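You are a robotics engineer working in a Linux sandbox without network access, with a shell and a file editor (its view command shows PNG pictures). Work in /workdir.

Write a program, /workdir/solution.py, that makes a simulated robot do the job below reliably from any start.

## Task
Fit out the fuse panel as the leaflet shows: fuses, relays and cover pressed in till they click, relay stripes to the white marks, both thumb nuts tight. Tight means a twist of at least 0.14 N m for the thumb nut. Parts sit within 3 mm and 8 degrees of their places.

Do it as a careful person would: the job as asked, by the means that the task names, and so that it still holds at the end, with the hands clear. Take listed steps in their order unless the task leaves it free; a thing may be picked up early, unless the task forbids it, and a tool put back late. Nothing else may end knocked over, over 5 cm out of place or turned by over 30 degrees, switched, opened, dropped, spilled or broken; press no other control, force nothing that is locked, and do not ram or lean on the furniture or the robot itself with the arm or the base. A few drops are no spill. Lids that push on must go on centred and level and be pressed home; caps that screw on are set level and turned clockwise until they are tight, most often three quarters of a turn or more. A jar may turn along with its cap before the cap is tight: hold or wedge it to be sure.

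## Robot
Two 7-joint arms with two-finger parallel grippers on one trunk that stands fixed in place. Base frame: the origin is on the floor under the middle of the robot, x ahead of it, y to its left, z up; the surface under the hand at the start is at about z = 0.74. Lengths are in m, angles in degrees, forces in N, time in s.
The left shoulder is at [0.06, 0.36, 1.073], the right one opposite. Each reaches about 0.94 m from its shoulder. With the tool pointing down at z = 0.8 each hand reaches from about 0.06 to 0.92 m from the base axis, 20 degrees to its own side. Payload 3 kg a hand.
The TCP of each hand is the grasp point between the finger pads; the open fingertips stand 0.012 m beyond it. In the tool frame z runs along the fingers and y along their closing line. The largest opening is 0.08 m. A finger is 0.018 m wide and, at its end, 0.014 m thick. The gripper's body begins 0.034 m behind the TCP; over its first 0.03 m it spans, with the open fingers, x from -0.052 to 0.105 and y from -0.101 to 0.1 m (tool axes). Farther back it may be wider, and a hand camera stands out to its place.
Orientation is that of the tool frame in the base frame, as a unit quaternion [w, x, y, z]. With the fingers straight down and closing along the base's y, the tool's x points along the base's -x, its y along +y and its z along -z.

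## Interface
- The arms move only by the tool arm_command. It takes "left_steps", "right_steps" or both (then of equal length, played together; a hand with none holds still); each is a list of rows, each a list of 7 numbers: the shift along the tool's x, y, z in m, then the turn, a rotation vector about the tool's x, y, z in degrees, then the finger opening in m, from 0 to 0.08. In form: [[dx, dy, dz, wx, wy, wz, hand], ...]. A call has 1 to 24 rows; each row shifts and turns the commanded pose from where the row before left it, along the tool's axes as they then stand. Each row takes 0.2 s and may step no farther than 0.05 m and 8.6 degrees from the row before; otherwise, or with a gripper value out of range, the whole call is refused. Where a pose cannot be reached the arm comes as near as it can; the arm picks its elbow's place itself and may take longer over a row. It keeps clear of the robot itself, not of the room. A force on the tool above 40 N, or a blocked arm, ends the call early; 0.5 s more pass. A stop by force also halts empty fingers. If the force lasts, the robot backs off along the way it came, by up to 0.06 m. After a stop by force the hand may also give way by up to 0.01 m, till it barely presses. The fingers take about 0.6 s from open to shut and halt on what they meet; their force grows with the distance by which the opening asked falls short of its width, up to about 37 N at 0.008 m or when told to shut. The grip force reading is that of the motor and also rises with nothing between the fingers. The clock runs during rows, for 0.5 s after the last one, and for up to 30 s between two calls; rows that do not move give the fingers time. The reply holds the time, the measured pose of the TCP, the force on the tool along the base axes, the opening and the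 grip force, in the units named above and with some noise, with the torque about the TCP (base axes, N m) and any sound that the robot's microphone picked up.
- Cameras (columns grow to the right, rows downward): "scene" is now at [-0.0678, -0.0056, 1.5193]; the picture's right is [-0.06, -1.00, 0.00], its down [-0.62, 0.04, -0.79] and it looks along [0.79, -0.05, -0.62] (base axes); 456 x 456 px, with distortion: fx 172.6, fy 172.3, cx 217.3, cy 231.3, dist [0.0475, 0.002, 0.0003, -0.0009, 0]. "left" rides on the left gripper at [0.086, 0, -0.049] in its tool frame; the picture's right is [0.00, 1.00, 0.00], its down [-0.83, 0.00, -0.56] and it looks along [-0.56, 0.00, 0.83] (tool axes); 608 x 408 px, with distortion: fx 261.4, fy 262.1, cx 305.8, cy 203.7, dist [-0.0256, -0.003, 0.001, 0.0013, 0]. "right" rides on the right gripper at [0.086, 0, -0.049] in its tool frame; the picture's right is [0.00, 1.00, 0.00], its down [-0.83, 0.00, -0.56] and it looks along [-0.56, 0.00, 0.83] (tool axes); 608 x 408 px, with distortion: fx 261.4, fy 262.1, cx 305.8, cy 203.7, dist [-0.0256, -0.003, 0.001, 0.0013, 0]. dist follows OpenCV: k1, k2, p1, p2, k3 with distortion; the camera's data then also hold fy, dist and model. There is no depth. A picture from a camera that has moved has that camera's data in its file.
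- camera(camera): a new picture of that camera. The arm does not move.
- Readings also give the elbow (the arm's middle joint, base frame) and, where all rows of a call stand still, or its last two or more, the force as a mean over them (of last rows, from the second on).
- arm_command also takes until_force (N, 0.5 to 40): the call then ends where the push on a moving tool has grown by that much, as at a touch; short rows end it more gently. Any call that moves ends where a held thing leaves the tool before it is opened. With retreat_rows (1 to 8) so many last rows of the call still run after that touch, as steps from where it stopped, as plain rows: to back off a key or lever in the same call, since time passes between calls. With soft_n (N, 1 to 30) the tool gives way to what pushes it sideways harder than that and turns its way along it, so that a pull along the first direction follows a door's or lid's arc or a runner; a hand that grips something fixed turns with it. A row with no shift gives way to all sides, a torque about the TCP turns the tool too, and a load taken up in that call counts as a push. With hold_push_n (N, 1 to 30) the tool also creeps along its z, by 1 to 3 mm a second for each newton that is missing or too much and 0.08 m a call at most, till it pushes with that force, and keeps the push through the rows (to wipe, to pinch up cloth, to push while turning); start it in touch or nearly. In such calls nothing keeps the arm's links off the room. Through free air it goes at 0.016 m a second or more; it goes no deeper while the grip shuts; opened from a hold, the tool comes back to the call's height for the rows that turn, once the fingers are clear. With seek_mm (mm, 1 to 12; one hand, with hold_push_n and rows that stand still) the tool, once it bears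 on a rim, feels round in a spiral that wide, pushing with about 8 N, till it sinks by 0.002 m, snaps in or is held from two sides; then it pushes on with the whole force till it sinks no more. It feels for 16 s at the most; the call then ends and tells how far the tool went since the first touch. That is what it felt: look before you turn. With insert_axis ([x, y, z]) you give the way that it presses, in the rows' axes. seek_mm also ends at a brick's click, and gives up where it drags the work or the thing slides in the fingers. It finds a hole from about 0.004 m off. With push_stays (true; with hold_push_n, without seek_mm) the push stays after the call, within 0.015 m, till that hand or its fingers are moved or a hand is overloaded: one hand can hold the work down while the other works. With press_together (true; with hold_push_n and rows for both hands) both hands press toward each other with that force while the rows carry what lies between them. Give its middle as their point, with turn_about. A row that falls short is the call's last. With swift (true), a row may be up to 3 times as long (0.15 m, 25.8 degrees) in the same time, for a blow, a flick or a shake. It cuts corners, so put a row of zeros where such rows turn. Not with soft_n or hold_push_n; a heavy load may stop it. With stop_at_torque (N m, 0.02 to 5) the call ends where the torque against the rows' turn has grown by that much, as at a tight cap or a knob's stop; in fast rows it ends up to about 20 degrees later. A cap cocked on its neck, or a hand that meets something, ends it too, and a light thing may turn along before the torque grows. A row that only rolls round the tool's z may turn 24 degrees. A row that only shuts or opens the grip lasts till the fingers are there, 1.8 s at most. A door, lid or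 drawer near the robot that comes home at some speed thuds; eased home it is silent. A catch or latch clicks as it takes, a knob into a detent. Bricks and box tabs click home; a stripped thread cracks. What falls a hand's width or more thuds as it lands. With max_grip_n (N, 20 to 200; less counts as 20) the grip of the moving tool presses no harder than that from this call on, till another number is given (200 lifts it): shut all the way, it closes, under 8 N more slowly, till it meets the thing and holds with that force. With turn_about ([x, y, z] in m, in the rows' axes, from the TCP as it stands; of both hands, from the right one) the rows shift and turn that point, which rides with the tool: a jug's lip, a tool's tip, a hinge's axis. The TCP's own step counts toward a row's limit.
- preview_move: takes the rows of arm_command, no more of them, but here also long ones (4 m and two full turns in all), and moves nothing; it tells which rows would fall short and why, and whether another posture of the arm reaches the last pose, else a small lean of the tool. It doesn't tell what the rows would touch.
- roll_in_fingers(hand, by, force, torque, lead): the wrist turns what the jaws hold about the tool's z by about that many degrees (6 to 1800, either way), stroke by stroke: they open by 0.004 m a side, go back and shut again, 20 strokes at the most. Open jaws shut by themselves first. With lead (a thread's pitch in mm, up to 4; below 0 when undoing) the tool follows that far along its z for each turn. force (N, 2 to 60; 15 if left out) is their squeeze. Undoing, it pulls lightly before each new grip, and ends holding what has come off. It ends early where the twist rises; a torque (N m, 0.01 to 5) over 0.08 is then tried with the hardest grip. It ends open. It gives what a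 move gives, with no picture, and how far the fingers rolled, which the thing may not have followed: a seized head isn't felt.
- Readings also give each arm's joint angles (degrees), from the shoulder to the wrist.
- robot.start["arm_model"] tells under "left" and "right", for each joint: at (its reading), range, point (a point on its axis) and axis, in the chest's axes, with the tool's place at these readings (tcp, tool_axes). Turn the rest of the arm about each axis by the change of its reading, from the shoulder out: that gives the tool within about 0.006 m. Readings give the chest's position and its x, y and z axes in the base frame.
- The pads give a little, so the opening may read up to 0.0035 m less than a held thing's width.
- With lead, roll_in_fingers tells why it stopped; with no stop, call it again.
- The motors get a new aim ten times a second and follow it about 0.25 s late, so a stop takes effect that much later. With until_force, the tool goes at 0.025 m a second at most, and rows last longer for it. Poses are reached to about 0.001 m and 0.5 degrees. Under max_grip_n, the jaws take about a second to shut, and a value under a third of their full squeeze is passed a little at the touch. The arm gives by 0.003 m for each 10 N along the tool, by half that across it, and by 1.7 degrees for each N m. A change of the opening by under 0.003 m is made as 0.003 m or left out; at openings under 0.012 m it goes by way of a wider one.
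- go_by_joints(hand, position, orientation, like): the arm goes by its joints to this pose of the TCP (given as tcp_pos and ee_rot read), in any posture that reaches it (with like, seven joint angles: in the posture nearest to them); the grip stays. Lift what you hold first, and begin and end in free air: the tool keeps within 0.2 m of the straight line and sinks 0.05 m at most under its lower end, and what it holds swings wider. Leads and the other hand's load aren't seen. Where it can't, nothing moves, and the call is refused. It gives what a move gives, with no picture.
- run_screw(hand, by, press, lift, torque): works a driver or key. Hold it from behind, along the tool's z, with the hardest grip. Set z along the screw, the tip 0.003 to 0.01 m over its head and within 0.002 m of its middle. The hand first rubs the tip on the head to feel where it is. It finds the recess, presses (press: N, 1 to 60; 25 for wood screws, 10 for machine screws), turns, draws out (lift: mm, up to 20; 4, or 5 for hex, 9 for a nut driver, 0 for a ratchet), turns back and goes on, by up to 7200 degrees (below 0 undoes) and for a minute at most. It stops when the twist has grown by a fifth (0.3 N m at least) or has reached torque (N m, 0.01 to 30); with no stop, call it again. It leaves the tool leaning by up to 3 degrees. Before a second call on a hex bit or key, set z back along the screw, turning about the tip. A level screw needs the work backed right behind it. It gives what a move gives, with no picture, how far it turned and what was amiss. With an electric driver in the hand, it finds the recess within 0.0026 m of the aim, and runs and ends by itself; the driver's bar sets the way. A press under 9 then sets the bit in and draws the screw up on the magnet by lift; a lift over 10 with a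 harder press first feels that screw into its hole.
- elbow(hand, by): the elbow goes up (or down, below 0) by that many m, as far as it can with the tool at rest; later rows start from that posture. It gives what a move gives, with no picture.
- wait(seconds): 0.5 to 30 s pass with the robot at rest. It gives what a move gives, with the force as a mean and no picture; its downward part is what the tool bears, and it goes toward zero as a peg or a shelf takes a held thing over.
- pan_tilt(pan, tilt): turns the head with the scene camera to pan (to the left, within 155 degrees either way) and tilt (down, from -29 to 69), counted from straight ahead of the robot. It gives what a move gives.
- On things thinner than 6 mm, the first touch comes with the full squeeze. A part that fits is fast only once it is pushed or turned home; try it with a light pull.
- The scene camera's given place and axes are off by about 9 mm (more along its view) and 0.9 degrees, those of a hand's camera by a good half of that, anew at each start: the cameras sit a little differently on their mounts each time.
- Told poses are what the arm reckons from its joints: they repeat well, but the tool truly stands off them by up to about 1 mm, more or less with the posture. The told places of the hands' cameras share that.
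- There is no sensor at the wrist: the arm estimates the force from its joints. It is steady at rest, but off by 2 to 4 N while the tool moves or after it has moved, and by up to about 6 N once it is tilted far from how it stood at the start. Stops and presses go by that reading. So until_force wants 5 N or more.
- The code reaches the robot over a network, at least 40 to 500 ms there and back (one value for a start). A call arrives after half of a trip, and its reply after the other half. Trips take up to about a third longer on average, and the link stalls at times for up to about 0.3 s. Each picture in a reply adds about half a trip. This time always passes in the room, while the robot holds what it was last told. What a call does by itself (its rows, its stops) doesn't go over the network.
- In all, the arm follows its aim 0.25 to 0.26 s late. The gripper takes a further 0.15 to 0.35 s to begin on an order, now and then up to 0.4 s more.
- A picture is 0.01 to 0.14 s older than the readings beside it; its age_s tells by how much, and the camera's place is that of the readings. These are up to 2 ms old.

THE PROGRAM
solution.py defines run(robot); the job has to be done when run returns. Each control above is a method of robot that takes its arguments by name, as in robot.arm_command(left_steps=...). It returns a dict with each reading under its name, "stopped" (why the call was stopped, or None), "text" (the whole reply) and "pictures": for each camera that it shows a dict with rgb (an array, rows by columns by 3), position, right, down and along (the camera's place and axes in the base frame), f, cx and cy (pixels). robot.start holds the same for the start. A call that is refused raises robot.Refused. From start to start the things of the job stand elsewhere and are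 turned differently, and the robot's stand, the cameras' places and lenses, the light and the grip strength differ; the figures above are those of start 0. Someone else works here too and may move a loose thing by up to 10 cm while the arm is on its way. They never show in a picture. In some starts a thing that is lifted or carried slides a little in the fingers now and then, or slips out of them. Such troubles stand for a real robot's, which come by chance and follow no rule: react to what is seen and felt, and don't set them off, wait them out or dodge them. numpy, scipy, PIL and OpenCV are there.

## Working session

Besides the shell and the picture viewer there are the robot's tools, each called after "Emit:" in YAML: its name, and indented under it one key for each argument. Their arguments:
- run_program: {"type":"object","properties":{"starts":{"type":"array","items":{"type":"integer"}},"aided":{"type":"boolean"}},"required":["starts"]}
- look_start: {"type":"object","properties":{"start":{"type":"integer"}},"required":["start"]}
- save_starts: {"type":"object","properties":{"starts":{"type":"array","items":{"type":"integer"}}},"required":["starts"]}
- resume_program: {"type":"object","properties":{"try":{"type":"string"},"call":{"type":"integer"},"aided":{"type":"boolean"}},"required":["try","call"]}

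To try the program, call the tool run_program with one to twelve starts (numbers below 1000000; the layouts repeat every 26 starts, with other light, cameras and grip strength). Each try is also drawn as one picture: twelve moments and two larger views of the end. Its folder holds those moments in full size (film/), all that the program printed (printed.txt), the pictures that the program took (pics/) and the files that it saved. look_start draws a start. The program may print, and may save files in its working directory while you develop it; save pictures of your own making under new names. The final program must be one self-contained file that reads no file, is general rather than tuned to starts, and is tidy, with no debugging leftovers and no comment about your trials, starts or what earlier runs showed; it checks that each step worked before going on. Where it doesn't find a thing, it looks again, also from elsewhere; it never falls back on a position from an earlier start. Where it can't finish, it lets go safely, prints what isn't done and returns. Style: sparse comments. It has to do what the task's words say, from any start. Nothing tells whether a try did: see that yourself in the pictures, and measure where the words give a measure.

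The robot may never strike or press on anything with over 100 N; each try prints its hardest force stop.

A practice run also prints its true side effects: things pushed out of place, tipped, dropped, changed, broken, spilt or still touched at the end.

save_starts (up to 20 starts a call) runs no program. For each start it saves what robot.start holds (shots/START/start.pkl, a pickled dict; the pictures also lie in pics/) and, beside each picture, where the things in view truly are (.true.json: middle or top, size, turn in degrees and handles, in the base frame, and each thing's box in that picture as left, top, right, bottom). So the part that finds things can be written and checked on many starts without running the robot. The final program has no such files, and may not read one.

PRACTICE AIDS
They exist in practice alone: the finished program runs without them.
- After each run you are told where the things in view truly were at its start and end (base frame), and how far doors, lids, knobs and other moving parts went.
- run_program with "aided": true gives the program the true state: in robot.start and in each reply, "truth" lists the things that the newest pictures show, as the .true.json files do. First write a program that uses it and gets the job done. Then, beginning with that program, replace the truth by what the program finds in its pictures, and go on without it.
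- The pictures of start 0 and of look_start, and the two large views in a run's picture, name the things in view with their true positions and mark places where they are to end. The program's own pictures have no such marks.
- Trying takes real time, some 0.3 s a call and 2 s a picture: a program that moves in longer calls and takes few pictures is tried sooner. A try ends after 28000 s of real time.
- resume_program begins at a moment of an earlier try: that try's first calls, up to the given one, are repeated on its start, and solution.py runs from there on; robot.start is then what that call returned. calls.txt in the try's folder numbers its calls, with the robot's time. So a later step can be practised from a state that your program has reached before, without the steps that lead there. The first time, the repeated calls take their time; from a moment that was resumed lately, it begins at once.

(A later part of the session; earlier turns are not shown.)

View /workdir/runs/037_start147/film.png

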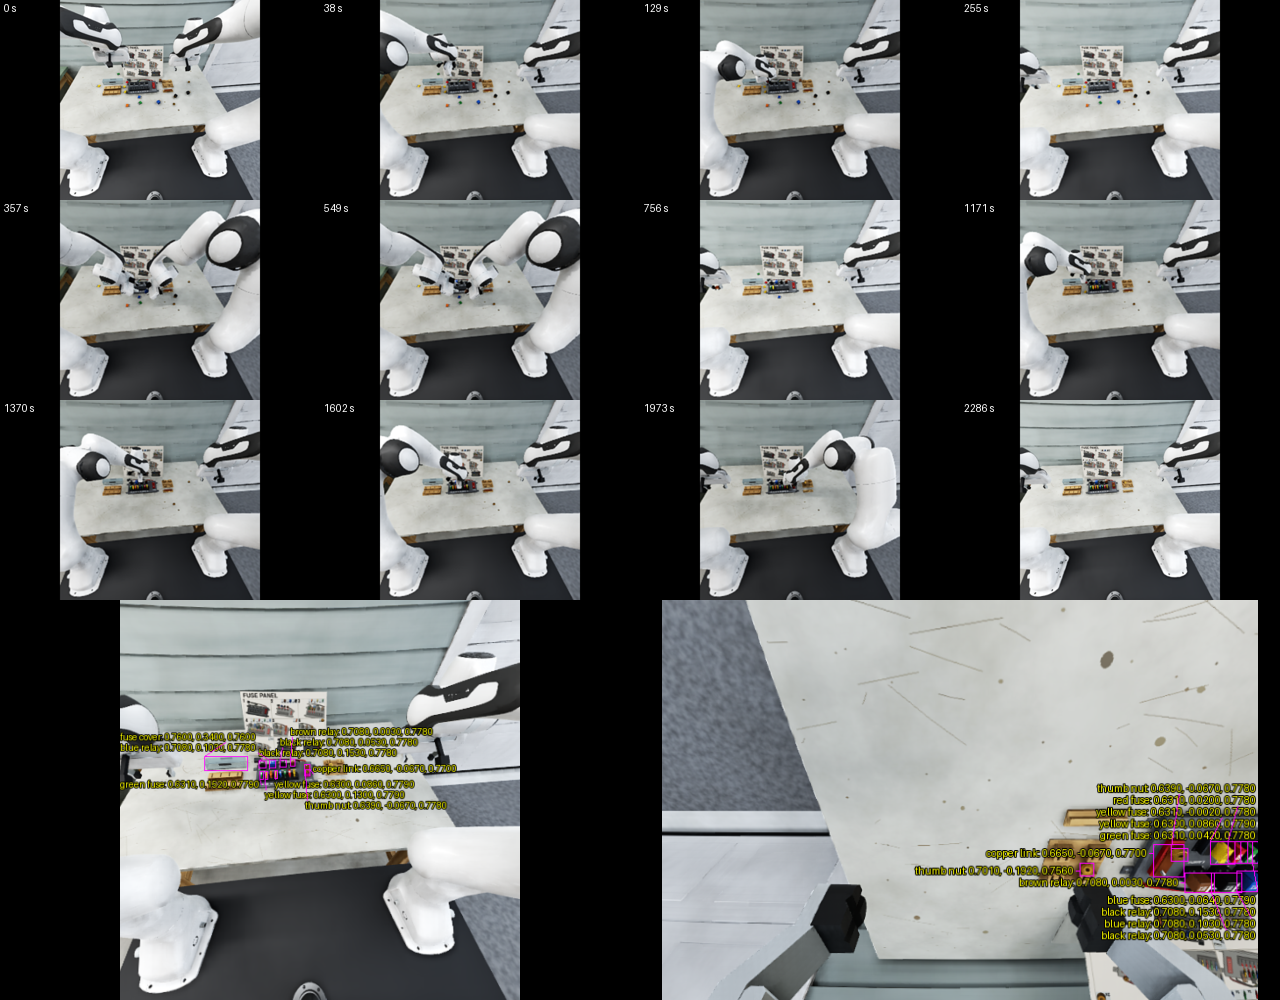

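```bash
cd /workdir; ls; ls src dev; wc -l src/*
```

```text
dev
final_026.py
final_033.py
final_036.py
pics
runs
shots
solution.py
src
src_022
src_025
src_026
src_033
src_036
start0
tmp
dev:
acc.py
ba.py
bench.py
build.sh
cal2.py
calib_test.py
data.py
dbg.py
dims.py
drop.py
dry.py
e1.py
ed.py
find_test.py
geo.py
geo2.py
h2.py
h3.py
h4.py
held.py
hh.py
hooks.py
hts.py
idn.py
idt.py
knock.py
log.py
mem.py
mont.py
nuts.py
off.py
oh.py
oh2.py
old.py
ortho0.py
ov.py
pi.py
plan_test.py
pm.py
pmap.py
poses.py
probe_knock.py
probe_nut.py
py
sc.py
slot.py
srv.py
t1.py
t10.py
t11.py
t12.py
t13.py
t14.py
t15.py
t16.py
t17.py
t18.py
t19.py
t2.py
t20.py
t21.py
t3.py
t4.py
t5.py
t6.py
t7.py
t8.py
t9.py
t_survey.py
th.py
tr.sh
truth.py
v_.py
x1.py
x2.py
x3.py
x4.py
x5.py
x6.py
x_lib.py

src:
a_head.py
b_arm.py
c_shapes.py
d_view.py
e_find.py
f_plan.py
g_job.py
   104 src/a_head.py
   158 src/b_arm.py
   235 src/c_shapes.py
   361 src/d_view.py
   293 src/e_find.py
   354 src/f_plan.py
   536 src/g_job.py
  2041 total
```

```bash
cd /workdir; cat src/a_*.py src/b_*.py src/c_*.py
```

```text
"""Fit out the fuse panel: four relays, eight fuses, the main link with its thumb nuts, the cover.

The hand cameras are calibrated on the panel's lettering, and known shapes are matched to their
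pictures to find every part. A relay or fuse is picked up as it lies and passed to the other hand,
which takes it by the head and presses it in.
"""
import collections
import contextlib
import copy
import functools
import itertools

import cv2
import numpy as np
from scipy.optimize import least_squares
from scipy.spatial.transform import Rotation

MM = 0.001
X, Y, Z = np.eye(3)


class Setback(Exception):
    """A step did not work out."""


class Missing(Exception):
    """A part is nowhere to be seen."""


# ---------------------------------------------------------------- poses (4 x 4, also in stacks)

def frame(axes=np.eye(3), origin=(0, 0, 0)):
    axes, origin = np.asarray(axes, float), np.asarray(origin, float)
    pose = np.zeros(np.broadcast_shapes(axes.shape[:-2], origin.shape[:-1]) + (4, 4))
    pose[..., :3, :3], pose[..., :3, 3], pose[..., 3, 3] = axes, origin, 1
    return pose


def shift(offset):
    return frame(origin=offset)


def spin(vector):
    vector = np.asarray(vector, float)
    return frame(Rotation.from_rotvec(vector.reshape(-1, 3)).as_matrix().reshape(vector.shape + (3,)))


def turn(axis, degrees):
    return spin(np.radians(degrees)[..., None] * axis)


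def inverse(pose):
    axes = np.swapaxes(pose[..., :3, :3], -1, -2)
    return frame(axes, -(axes @ pose[..., :3, 3:])[..., 0])


def carry(pose, points):
    points = np.asarray(points, float)
    moved = points @ np.swapaxes(pose[..., :3, :3], -1, -2)
    return moved + (pose[..., :3, 3] if points.ndim == 1 else pose[..., None, :3, 3])


def spot(pose):
    return pose[..., :3, 3]


def rotation_vector(pose):
    return Rotation.from_matrix(pose[..., :3, :3]).as_rotvec()


def heading(vector):
    return np.degrees(np.arctan2(vector[..., 1], vector[..., 0]))


def length(vector):
    return np.linalg.norm(vector, axis=-1)


def unit(vector):
    return vector / np.maximum(length(vector), 1e-9)[..., None]


def degrees_from(cosine):
    return np.degrees(np.arccos(np.clip(cosine, -1, 1)))


def apart(a, b):
    """Distance and angle between two poses."""
    cosine = ((a[..., :3, :3] * b[..., :3, :3]).sum((-1, -2)) - 1) / 2
    return length(spot(a) - spot(b)), degrees_from(cosine)


def downward(yaw=0.0, pitch=0.0):
    """Tool pointing down, its camera facing along yaw; pitch lowers the camera's side."""
    return turn(Z, yaw) @ turn(Y, 180 - np.asarray(pitch))


def grid(*ranges):
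    return np.stack(np.meshgrid(*ranges, indexing='ij'), -1).reshape(-1, len(ranges)).astype(float)


def span(half, step):
    return np.arange(-(half // step), half // step + 1) * step


# ---------------------------------------------------------------- arms

SOUNDS = {'snap': 'click', 'click': 'click', 'pop': 'pop'}


class Chain:
    """Joint model of one arm."""

    EASY = np.radians([10, 30, 0, 110, 0, 50, -45])
    STRAIN = np.array([0.3, 0, 1.0, 0, 0.25, 0, 0.02])

    def __init__(self, start, side):
        model = start['arm_model'][side]
        chest = frame(np.transpose(start['chest axes']), start['chest position'])
        self.zero = np.radians(model['at'])
        self.low, self.high = np.radians(np.array(model['range']) + [8, -8]).T
        self.low[3] = np.radians(40)
        self.axes = unit(np.array(model['axis'])) @ chest[:3, :3].T
        self.points = carry(chest, model['point'])
        self.tool = chest @ spin(rotation_vector(frame(np.transpose(model['tool_axes']))))
        self.tool[:3, 3] = carry(chest, model['tcp'])
        self.skew = np.cross(np.eye(3), self.axes[:, None])
        self.sign, self.refused = np.sign(self.points[1, 1]), []

    def forward(self, q):
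        rotation, origin = np.eye(3), np.zeros((len(q), 3))
        axes, points = np.empty((2, len(q), 7, 3))
        angle = (q - self.zero)[..., None, None]
        steps = np.eye(3) + np.sin(angle) * self.skew + (1 - np.cos(angle)) * (self.skew @ self.skew)
        for i, point in enumerate(self.points):
            axes[:, i], points[:, i] = rotation @ self.axes[i], rotation @ point + origin
            rotation = rotation @ steps[:, i]
            origin = points[:, i] - rotation @ point
        return frame(rotation, origin) @ self.tool, axes, points

    def descend(self, goals, q, rounds=40):
        for i in range(rounds):
            tool, axes, points = self.forward(q)
            miss = np.hstack([3 * (spot(goals) - spot(tool)), rotation_vector(goals @ inverse(tool))])
            slope = np.concatenate([3 * np.cross(axes, spot(tool)[:, None] - points), axes], -1)
            ease = self.STRAIN * (self.EASY - q)
            ease += 3 * (np.maximum(self.low + 0.45 - q, 0) - np.maximum(q - self.high + 0.45, 0))
            ease *= 0.3 * (i < rounds - 8)
            normal = np.swapaxes(slope, 1, 2) @ slope + 0.002 * np.eye(6)
            rest = miss[..., None] - np.swapaxes(slope, 1, 2) @ ease[..., None]
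            step = ease + (slope @ np.linalg.solve(normal, rest))[..., 0]
            q = np.clip(q + step / np.maximum(1, np.abs(step).max(1, keepdims=True) / 0.4), self.low, self.high)
        distance, angle = apart(goals, self.forward(q)[0])
        cramp = np.maximum(0.45 - np.minimum(q - self.low, self.high - q), 0)
        strain = (self.STRAIN * (q - self.EASY) ** 2 + 3 * cramp ** 2).sum(1)
        return q, np.where((distance < MM) & (angle < 0.5), strain, np.inf)

    def solve(self, goals):
        """The easiest posture for each goal and its strain, infinite where out of reach."""
        goals = goals.reshape(-1, 4, 4)
        seeds = np.tile(self.EASY, (len(goals), 2, 1))
        seeds[..., 6] = np.radians([-130, 40])
        q, strain = self.descend(np.repeat(goals, 2, 0), seeds.reshape(-1, 7))
        best = 2 * np.arange(len(goals)) + strain.reshape(-1, 2).argmin(1)
        across = np.maximum(-self.sign * spot(goals)[:, 1] - 0.3 * spot(goals)[:, 0], 0)
        strain = np.where(across < 0.1, strain[best] + (across / 0.06) ** 2, np.inf)
        for pose in self.refused:
            distance, angle = apart(goals, pose)
            strain[(distance < 0.03) & (angle < 35)] = np.inf
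        return q[best], strain


class Arm:
    def __init__(self, robot, side, state, sounds):
        self.robot, self.side, self.state, self.sounds = robot, side, state, sounds
        self.sign = 1 if side == 'left' else -1
        self.chain = Chain(robot.start, side)
        self.camera = Camera(robot.start['pictures'][side], self.pose)
        self.opening = min(self.width, 0.08)
        self.load = None

    @property
    def pose(self):
        w, x, y, z = self.state[self.side + '_ee_rot']
        return frame(Rotation.from_quat([x, y, z, w]).as_matrix(), self.state[self.side + '_tcp_pos'])

    @property
    def height(self):
        return self.state[self.side + '_tcp_pos'][2]

    @property
    def joints(self):
        return np.radians(self.state[self.side + '_joint angles'])

    @property
    def width(self):
        return self.state[self.side + '_grip_width']

    def free_roll(self, joints):
        """How many degrees the wrist can roll back and on, about the tool's z, from that posture."""
        tool, axes, _ = self.chain.forward(joints[None])
        room = np.degrees([joints[6] - self.chain.low[6], self.chain.high[6] - joints[6]]) - 15
        return room if axes[0, 6] @ tool[0, :3, 2] > 0 else room[::-1]

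    def note(self, reply):
        """Take in the readings and sounds; why the call stopped early, if it did."""
        self.state.update(reply)
        heard = reply['text'].partition('heard')[2]
        self.sounds.update(sound for word, sound in SOUNDS.items() if word in heard)
        return reply['stopped']

    def play(self, steps, **options):
        """Run steps in the tool's axes (m, degrees); returns why they stopped early, if they did."""
        rows = [[*map(float, step), float(self.opening)] for step in steps]
        for i in range(0, len(rows), 24):
            try:
                reply = self.robot.arm_command(**{self.side + '_steps': rows[i:i + 24]}, **options)
            except self.robot.Refused as refusal:
                raise Setback('the move was refused') from refusal
            if stopped := self.note(reply):
                return stopped

    def move(self, goal, step=0.03, rest=0, **options):
        """Straight to the goal; returns why it stopped early, if it did."""
        way = inverse(self.pose) @ goal
        twist = rotation_vector(way)
        count = int(max(1, np.ceil(length(spot(way)) / step), np.ceil(np.degrees(length(twist)) / 8)))
        steps = [[*spin(twist * i / count)[:3, :3].T @ spot(way) / count, *np.degrees(twist) / count]
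                 for i in range(count)]
        return self.play(steps + [np.zeros(6)] * rest, **options)

    def rise(self, height, **options):
        return self.move(shift(height * Z) @ self.pose, **options)

    def roll(self, degrees, step, **options):
        count = int(np.ceil(abs(degrees) / step))
        return self.play([[0, 0, 0, 0, 0, degrees / count]] * count, **options)

    def settle(self, goal, **options):
        """Down to the goal in two moves; the second makes up for what the first has missed."""
        halfway = shift(max(self.height - spot(goal)[2], 0) / 2 * Z) @ goal
        return self.move(halfway, step=0.012, **options) or self.move(goal, step=0.006, **options)

    def swing(self, goal, posture):
        x, y, z, w = Rotation.from_matrix(goal[:3, :3]).as_quat().tolist()
        try:
            return not self.note(self.robot.go_by_joints(
                hand=self.side, position=spot(goal).tolist(), orientation=[w, x, y, z],
                like=np.degrees(posture).tolist()))
        except self.robot.Refused:
            return False

    def grip(self, opening, **options):
        self.opening = min(opening, 0.08)
        self.play([np.zeros(6)], **options)

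    def holds(self):
        return self.load is not None and abs(self.width + MM - self.load.width) < 4 * MM

    def look(self):
        self.play([np.zeros(6)])
        return View(self.robot.camera(camera=self.side)['pictures'][self.side], self.camera, self.width)

# ---------------------------------------------------------------- shapes

class Boxes:
    """A set of oriented boxes."""

    def __init__(self, poses=(), halves=()):
        self.poses, self.halves = np.reshape(poses, (-1, 4, 4)), np.reshape(halves, (-1, 1, 3))
        self.back = inverse(self.poses)

    def __add__(self, other):
        return Boxes(np.vstack([self.poses, other.poses]), np.vstack([self.halves, other.halves]))

    def at(self, pose):
        return Boxes(pose @ self.poses, self.halves)

    def near(self, point, radius):
        keep = self.distances(point)[:, 0] < radius
        return Boxes(self.poses[keep], self.halves[keep])

    @staticmethod
    def outside(points, half):
        x, y, z = np.moveaxis(np.abs(points) - half, -1, 0)
        beyond = np.sqrt(np.maximum(x, 0) ** 2 + np.maximum(y, 0) ** 2 + np.maximum(z, 0) ** 2)
        return beyond + np.minimum(np.maximum(np.maximum(x, y), z), 0)

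    def distances(self, points):
        return self.outside(carry(self.back, np.reshape(points, (-1, 3))), self.halves)

    def gaps(self, poses, cloud, limit=0.05):
        """For each pose of a cloud of points, its least distance to the boxes, up to the limit."""
        gaps, middle = np.full(len(poses), limit), cloud.mean(0)
        nearby = self.distances(carry(poses, middle)) < length(cloud - middle).max() + limit
        for back, half, near in zip(self.back, self.halves, nearby):
            gaps[near] = np.minimum(gaps[near], self.outside(carry(back @ poses[near], cloud), half).min(1))
        return gaps

    def clearance(self, points):
        return self.distances(points).min(0, initial=1.0).reshape(np.shape(points)[:-1])

    def hide(self, points, eyes):
        """For each box, which of the points it hides from the eyes."""
        origin = carry(self.back, points)
        ray = carry(self.back, np.reshape(eyes, (-1, 3))) - origin + 1e-12
        first, second = (-self.halves - origin) / ray, (self.halves - origin) / ray
        enter, leave = np.minimum(first, second).max(-1), np.maximum(first, second).min(-1)
        return (enter < leave) & (leave > 0) & (enter < 1)

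    def corners(self):
        return carry(self.poses, grid(*[[-1, 1]] * 3) * self.halves)

    def skin(self, pitch):
        """Points along the boxes' edges and over their far faces."""
        clouds = []
        for pose, half in zip(self.poses, self.halves[:, 0]):
            points = grid(*[np.linspace(-1, 1, int(np.ceil(2 * h / pitch)) + 1) for h in half])
            clouds.append(carry(pose, points[((np.abs(points) == 1).sum(1) > 1) | (points[:, 2] == 1)] * half))
        return np.vstack(clouds)


class Piece:
    """A box or upright cylinder, in mm, with rounded edges and the paint that it shows."""

    def __init__(self, xs, ys, zs, paint=None, radius=0.0, sides=4):
        low, high = np.sort([xs, ys, zs]).T * MM
        self.centre, self.half = (low + high) / 2, (high - low) / 2
        self.paint, self.radius, self.sides = paint, radius * MM, sides

    def edges(self, pitch):
        """Rows of point, normal of one face, normal of the other face, length stood for."""
        half = self.half - self.radius
        angle = (np.arange(self.sides) + 0.5) * 2 * np.pi / self.sides
        ring = np.c_[np.cos(angle), np.sin(angle), 0 * angle] * half / np.cos(np.pi / self.sides)
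        normals = unit(np.cross(np.roll(ring, -1, 0) - ring, Z))
        rows = []
        for i, corner in enumerate(ring):
            lines = [(corner - half * Z, corner + half * Z, normals[i], normals[i - 1])]
            lines += [(corner + half * up, ring[(i + 1) % self.sides] + half * up, normals[i], up) for up in (Z, -Z)]
            for a, b, one, other in lines:
                count = int(np.ceil(length(b - a) / pitch)) if length(b - a) > 1.2 * MM else 0
                rows += [[*self.centre + a + (b - a) * (k + 0.5) / count, *one, *other, length(b - a) / count]
                         for k in range(count)]
        return np.array(rows)

    def faces(self):
        """Rows of point, normal, area stood for."""
        rows = []
        for axis, side in itertools.product(range(3), (1, -1)):
            normal, across = side * np.eye(3)[axis], np.delete(np.eye(3) * self.half, axis, 0)
            area = 4 * length(across).prod()
            if self.paint and length(across).min() > MM and (self.sides == 4 or axis == 2):
                spots = grid(*[[-0.6, 0, 0.6] if length(a) > 6 * MM else [-0.4, 0.4] for a in across]) @ across
                rows += [[*self.centre + normal * self.half + p, *normal, area / len(spots)] for p in spots]
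        return np.reshape(rows, (-1, 7))


class Shape:
    """Pieces that make a thing; the first is its body."""

    def __init__(self, *pieces, pitch=4.0):
        self.pieces = pieces
        self.boxes = boxes_of(pieces)
        edges = [p.edges(pitch * MM) for p in pieces]
        self.owner = np.repeat(np.arange(len(pieces)), [len(e) for e in edges])
        self.points, self.one, self.other, size = np.split(np.vstack(edges), [3, 6, 9], 1)
        self.size, self.radius = size[:, 0], np.array([p.radius for p in pieces])[self.owner]
        self.corners = self.boxes.corners().reshape(-1, 3)
        faces = [p.faces() for p in pieces]
        self.face_owner = np.repeat(np.arange(len(pieces)), [len(f) for f in faces])
        self.face_points, self.face_normals, self.areas = np.split(np.vstack(faces), [3, 6], 1)
        self.paints = np.array([p.paint or '' for p in pieces])

    def surface(self, poses, eye):
        """Visible face samples of all poses: pose index, sample index, point, area as seen."""
        eyes = carry(inverse(poses), eye)
        facing = (unit(eyes[:, None] - self.face_points) * self.face_normals).sum(-1)
        k, f = np.nonzero(facing > 0.15)
        shown = ~self.boxes.hide(self.face_points[f] + 0.02 * MM * self.face_normals[f], eyes[k]).any(0)
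        k, f = k[shown], f[shown]
        return k, f, carry(poses, self.face_points)[k, f], self.areas[f, 0] * facing[k, f]

    def outline(self, poses, eye):
        """Visible contour samples of all poses: pose index, sample index, point, outward normal."""
        eyes = carry(inverse(poses), eye)
        rays = eyes[:, None] - self.points
        k, e = np.nonzero((rays * self.one).sum(-1) * (rays * self.other).sum(-1) < 0)
        normal = unit(np.cross(np.cross(self.one[e], self.other[e]), rays[k, e]))
        normal *= np.sign((normal * (self.one + self.other)[e]).sum(-1, keepdims=True))
        point = self.points[e] + self.radius[e, None] * normal
        hidden = self.boxes.hide(point + 0.3 * MM * (normal + unit(rays[k, e])), eyes[k])
        hidden[self.owner[e], np.arange(len(e))] = False
        k, e, point, normal = (a[~hidden.any(0)] for a in (k, e, point, normal))
        axes = poses[k, :3, :3]
        return k, e, (axes @ point[..., None])[..., 0] + spot(poses)[k], (axes @ normal[..., None])[..., 0]


def about(centre, size):
    return centre - size / 2, centre + size / 2


def pads(opening):
    """The finger pads, by their outer, lower and far edges; the inner ones are grooved."""
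    inner = opening / MM / 2
    shape = Shape(*[Piece((-8.75, 8.75), (s * inner, s * (inner + 9.3)), (-5.4, 9.6), 'black') for s in (1, -1)],
                  pitch=1.5)
    x, y, z = np.abs(shape.points.T) / MM - [[0], [inner], [0]]
    shape.size *= (x > 8.7) & ((y > 2) & (y < 8) | (y > 9.2) & (z < 7))
    return shape


def boxes_of(pieces):
    return Boxes([shift(p.centre) for p in pieces], [p.half for p in pieces])


def finger_boxes(opening, layers=((9, 0, 14, -5.5, 10), (9.5, 8, 19, -12, -5.5), (10, 12, 25, -19, -12),
                                  (11, 3, 27, -34, -19))):
    return boxes_of([Piece((-x, x), side * (opening / MM / 2 + np.array([a, b])), (top, bottom))
                     for side in (1, -1) for x, a, b, top, bottom in layers])


def cable(width, course):
    """Boxes along a course of x, y and height, in mm."""
    starts, ends = np.array(course[:-1]) * MM, np.array(course[1:]) * MM
    poses = shift((starts + ends) / 2 * [1, 1, 0]) @ turn(Z, heading(ends - starts))
    return Boxes(poses, np.c_[length(ends - starts) / 2, np.full(len(ends), width * MM / 2), (starts + ends)[:, 2] / 2])


def finger_tips(opening):
    return finger_boxes(opening, [(9, 0, 14, 11.9, 12)])


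HAND = boxes_of([Piece((-32, 32), (-101, 101), (-105, -34)), Piece((-52, -32), (-12, 12), (-66, -34)),
                 Piece((32, 105), (-25, 25), (-80, -34))])
WRIST = boxes_of([Piece((-55, 55), (-55, 55), (-280, -105))])

# The panel's frame: on the table under the middle of the fuse block, x away from the robot.
PLATE_TOP = 18
FUSE_SLOTS = [(0, 77 - 22 * i) for i in range(8)]
RELAY_SOCKETS = [(77.2, 77.7 - 50 * i) for i in range(4)]
STUDS = [(8.8, -142.2), (60.8, -142.2)]
PANEL = Shape(
    Piece((-46, 109.5), (-169.5, 109), (0, PLATE_TOP)), Piece((-8, 78), (-156.5, -128), (18, 29), 'red'),
    Piece((-19, 19), (-92, 92), (18, 32)),
    *[Piece(about(x, 30), about(y, 30), (18, 30)) for x, y in RELAY_SOCKETS],
    *[Piece(about(x, 6), about(y, 6), (29, 40)) for x, y in STUDS],
    *[Piece(about(x, 21), ys, (0, 5)) for x in (-22, 84) for ys in ((109, 126), (-187, -169))],
    Piece((139, 168), (93, 132), (0, 16)))
PANEL_MARKS = [PANEL.pieces[1], Piece((-24, 19), (-92, 92), (18, 32), 'black'),
               Piece((57, 92), (-87, 93), (18, 30), 'black')]
LOOM = (cable(11, [(153.5, 93, 10), (154, 0, 9), (152, -45, 8), (143, -90, 8)])
        + cable(7, [(145, -90, 8), (135, -123, 10), (124, -139, 12), (110, -143, 12)])
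        + cable(6, [(139, -85, 8), (128, -103, 11), (110, -111, 12)])
        + cable(34, [(110, 15, 11), (132, 13, 11)]) + cable(22, [(132, 11, 8), (148, -6, 8)]))
# Lettering on the plate: centre of its ink, half height and half width of a window around it.
LABELS = np.array(
    [(-34.8, y, 8, 11) for y in (76.75, 54.85, 32.55, 10.75, -10.95, -33.45, -55.2, -77.45)]
    + [(52.75, 77.9, 7, 20), (52.45, 27.8, 7, 20), (52.45, -22.45, 7, 17), (52.45, -73.0, 7, 20),
       (-24.6, -141.75, 6, 23.5)]) * MM
LABEL_SPOTS = np.c_[LABELS[:, :2], np.full(len(LABELS), PLATE_TOP * MM)]


# Parts have their origin in the body's middle and z pointing the way they go in.
def fuse_shape(colour):
    shape = Shape(Piece((-4, 4), (-14, 14), (-11, 11), colour, 1.4),
                  Piece((-4.5, 4.5), (-14.5, 14.5), (-11, -8), colour, 0.9),
                  *[Piece((-0.5, 0.5), about(y, 8), (11, 22.8)) for y in (8.4, -8.4)])
    shape.size *= np.choose(shape.owner, [1, 0.5 * (shape.points[:, 2] < -9.2 * MM), 2, 2])
    shape.areas[shape.face_owner == 1] *= 0.3
    return shape


def relay_shape(colour):
    blades = [Piece(about(x, 1), about(y, 6.3), (12, 24), 'blade') for x, y in ((6.7, 0), (-6.7, 6.4), (-6.7, -6.4))]
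    return Shape(Piece((-13, 13), (-13, 13), (-12.1, 12.1), colour, 1.2), *blades,
                 Piece((6.5, 11), (-11, 11), (-12.45, -12.4), 'white'))


def hole(x, diameter, z, paint=None):
    return Piece(about(x, diameter), about(0, diameter), about(z, 0.1), paint, sides=8)


NUT = Shape(Piece((-10.2, 10.2), (-10.2, 10.2), (-4.5, 4.5), 'brass', 0.6, 20),
            Piece((-7, 7), (-7, 7), (4.5, 8.5), sides=12), hole(0, 6.6, -4.55, 'black'), hole(0, 6.6, 8.55, 'black'))
NUT.areas[NUT.face_owner > 1] *= 2
LINK = Shape(Piece((-38, 38), (-10, 10), (-1.4, 1.4), 'copper'), hole(26, 7.5, -1.45), hole(-26, 7.5, -1.45))
COVER = Shape(Piece((-96.5, 96.5), (-22.5, 22.5), (-20, 20), 'glass'), pitch=8)
FUSE_RACK = Shape(Piece((-56, 56), (-82, 82), (0, 4), 'wood'),
                  *[Piece(about(x, 39), (-79, 79), (4, 18)) for x in (32, -32)], pitch=12)
RELAY_RACK = Shape(Piece((-56, 56), (-55, 55), (0, 4), 'wood'),
                   *[Piece(about(x, 31), about(y, 30), (4, 17)) for x, y in grid([-32, 32], [-30, 30])], pitch=10)
LINK_REST = Shape(Piece((-50, 50), (-16, 16), (0, 4), 'wood'), Piece((-47, 47), (-7, 7), (4, 14)), pitch=8)

SLOPE = turn(Y, 31)
LEAFLET = boxes_of([Piece((-2, 30), (-211, 211), (0, 315))]).at(SLOPE) + boxes_of(
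    [Piece((x, 198), (-211, 211), (0, z)) for x, z in ((0, 8), (60, 100), (120, 200))])
```

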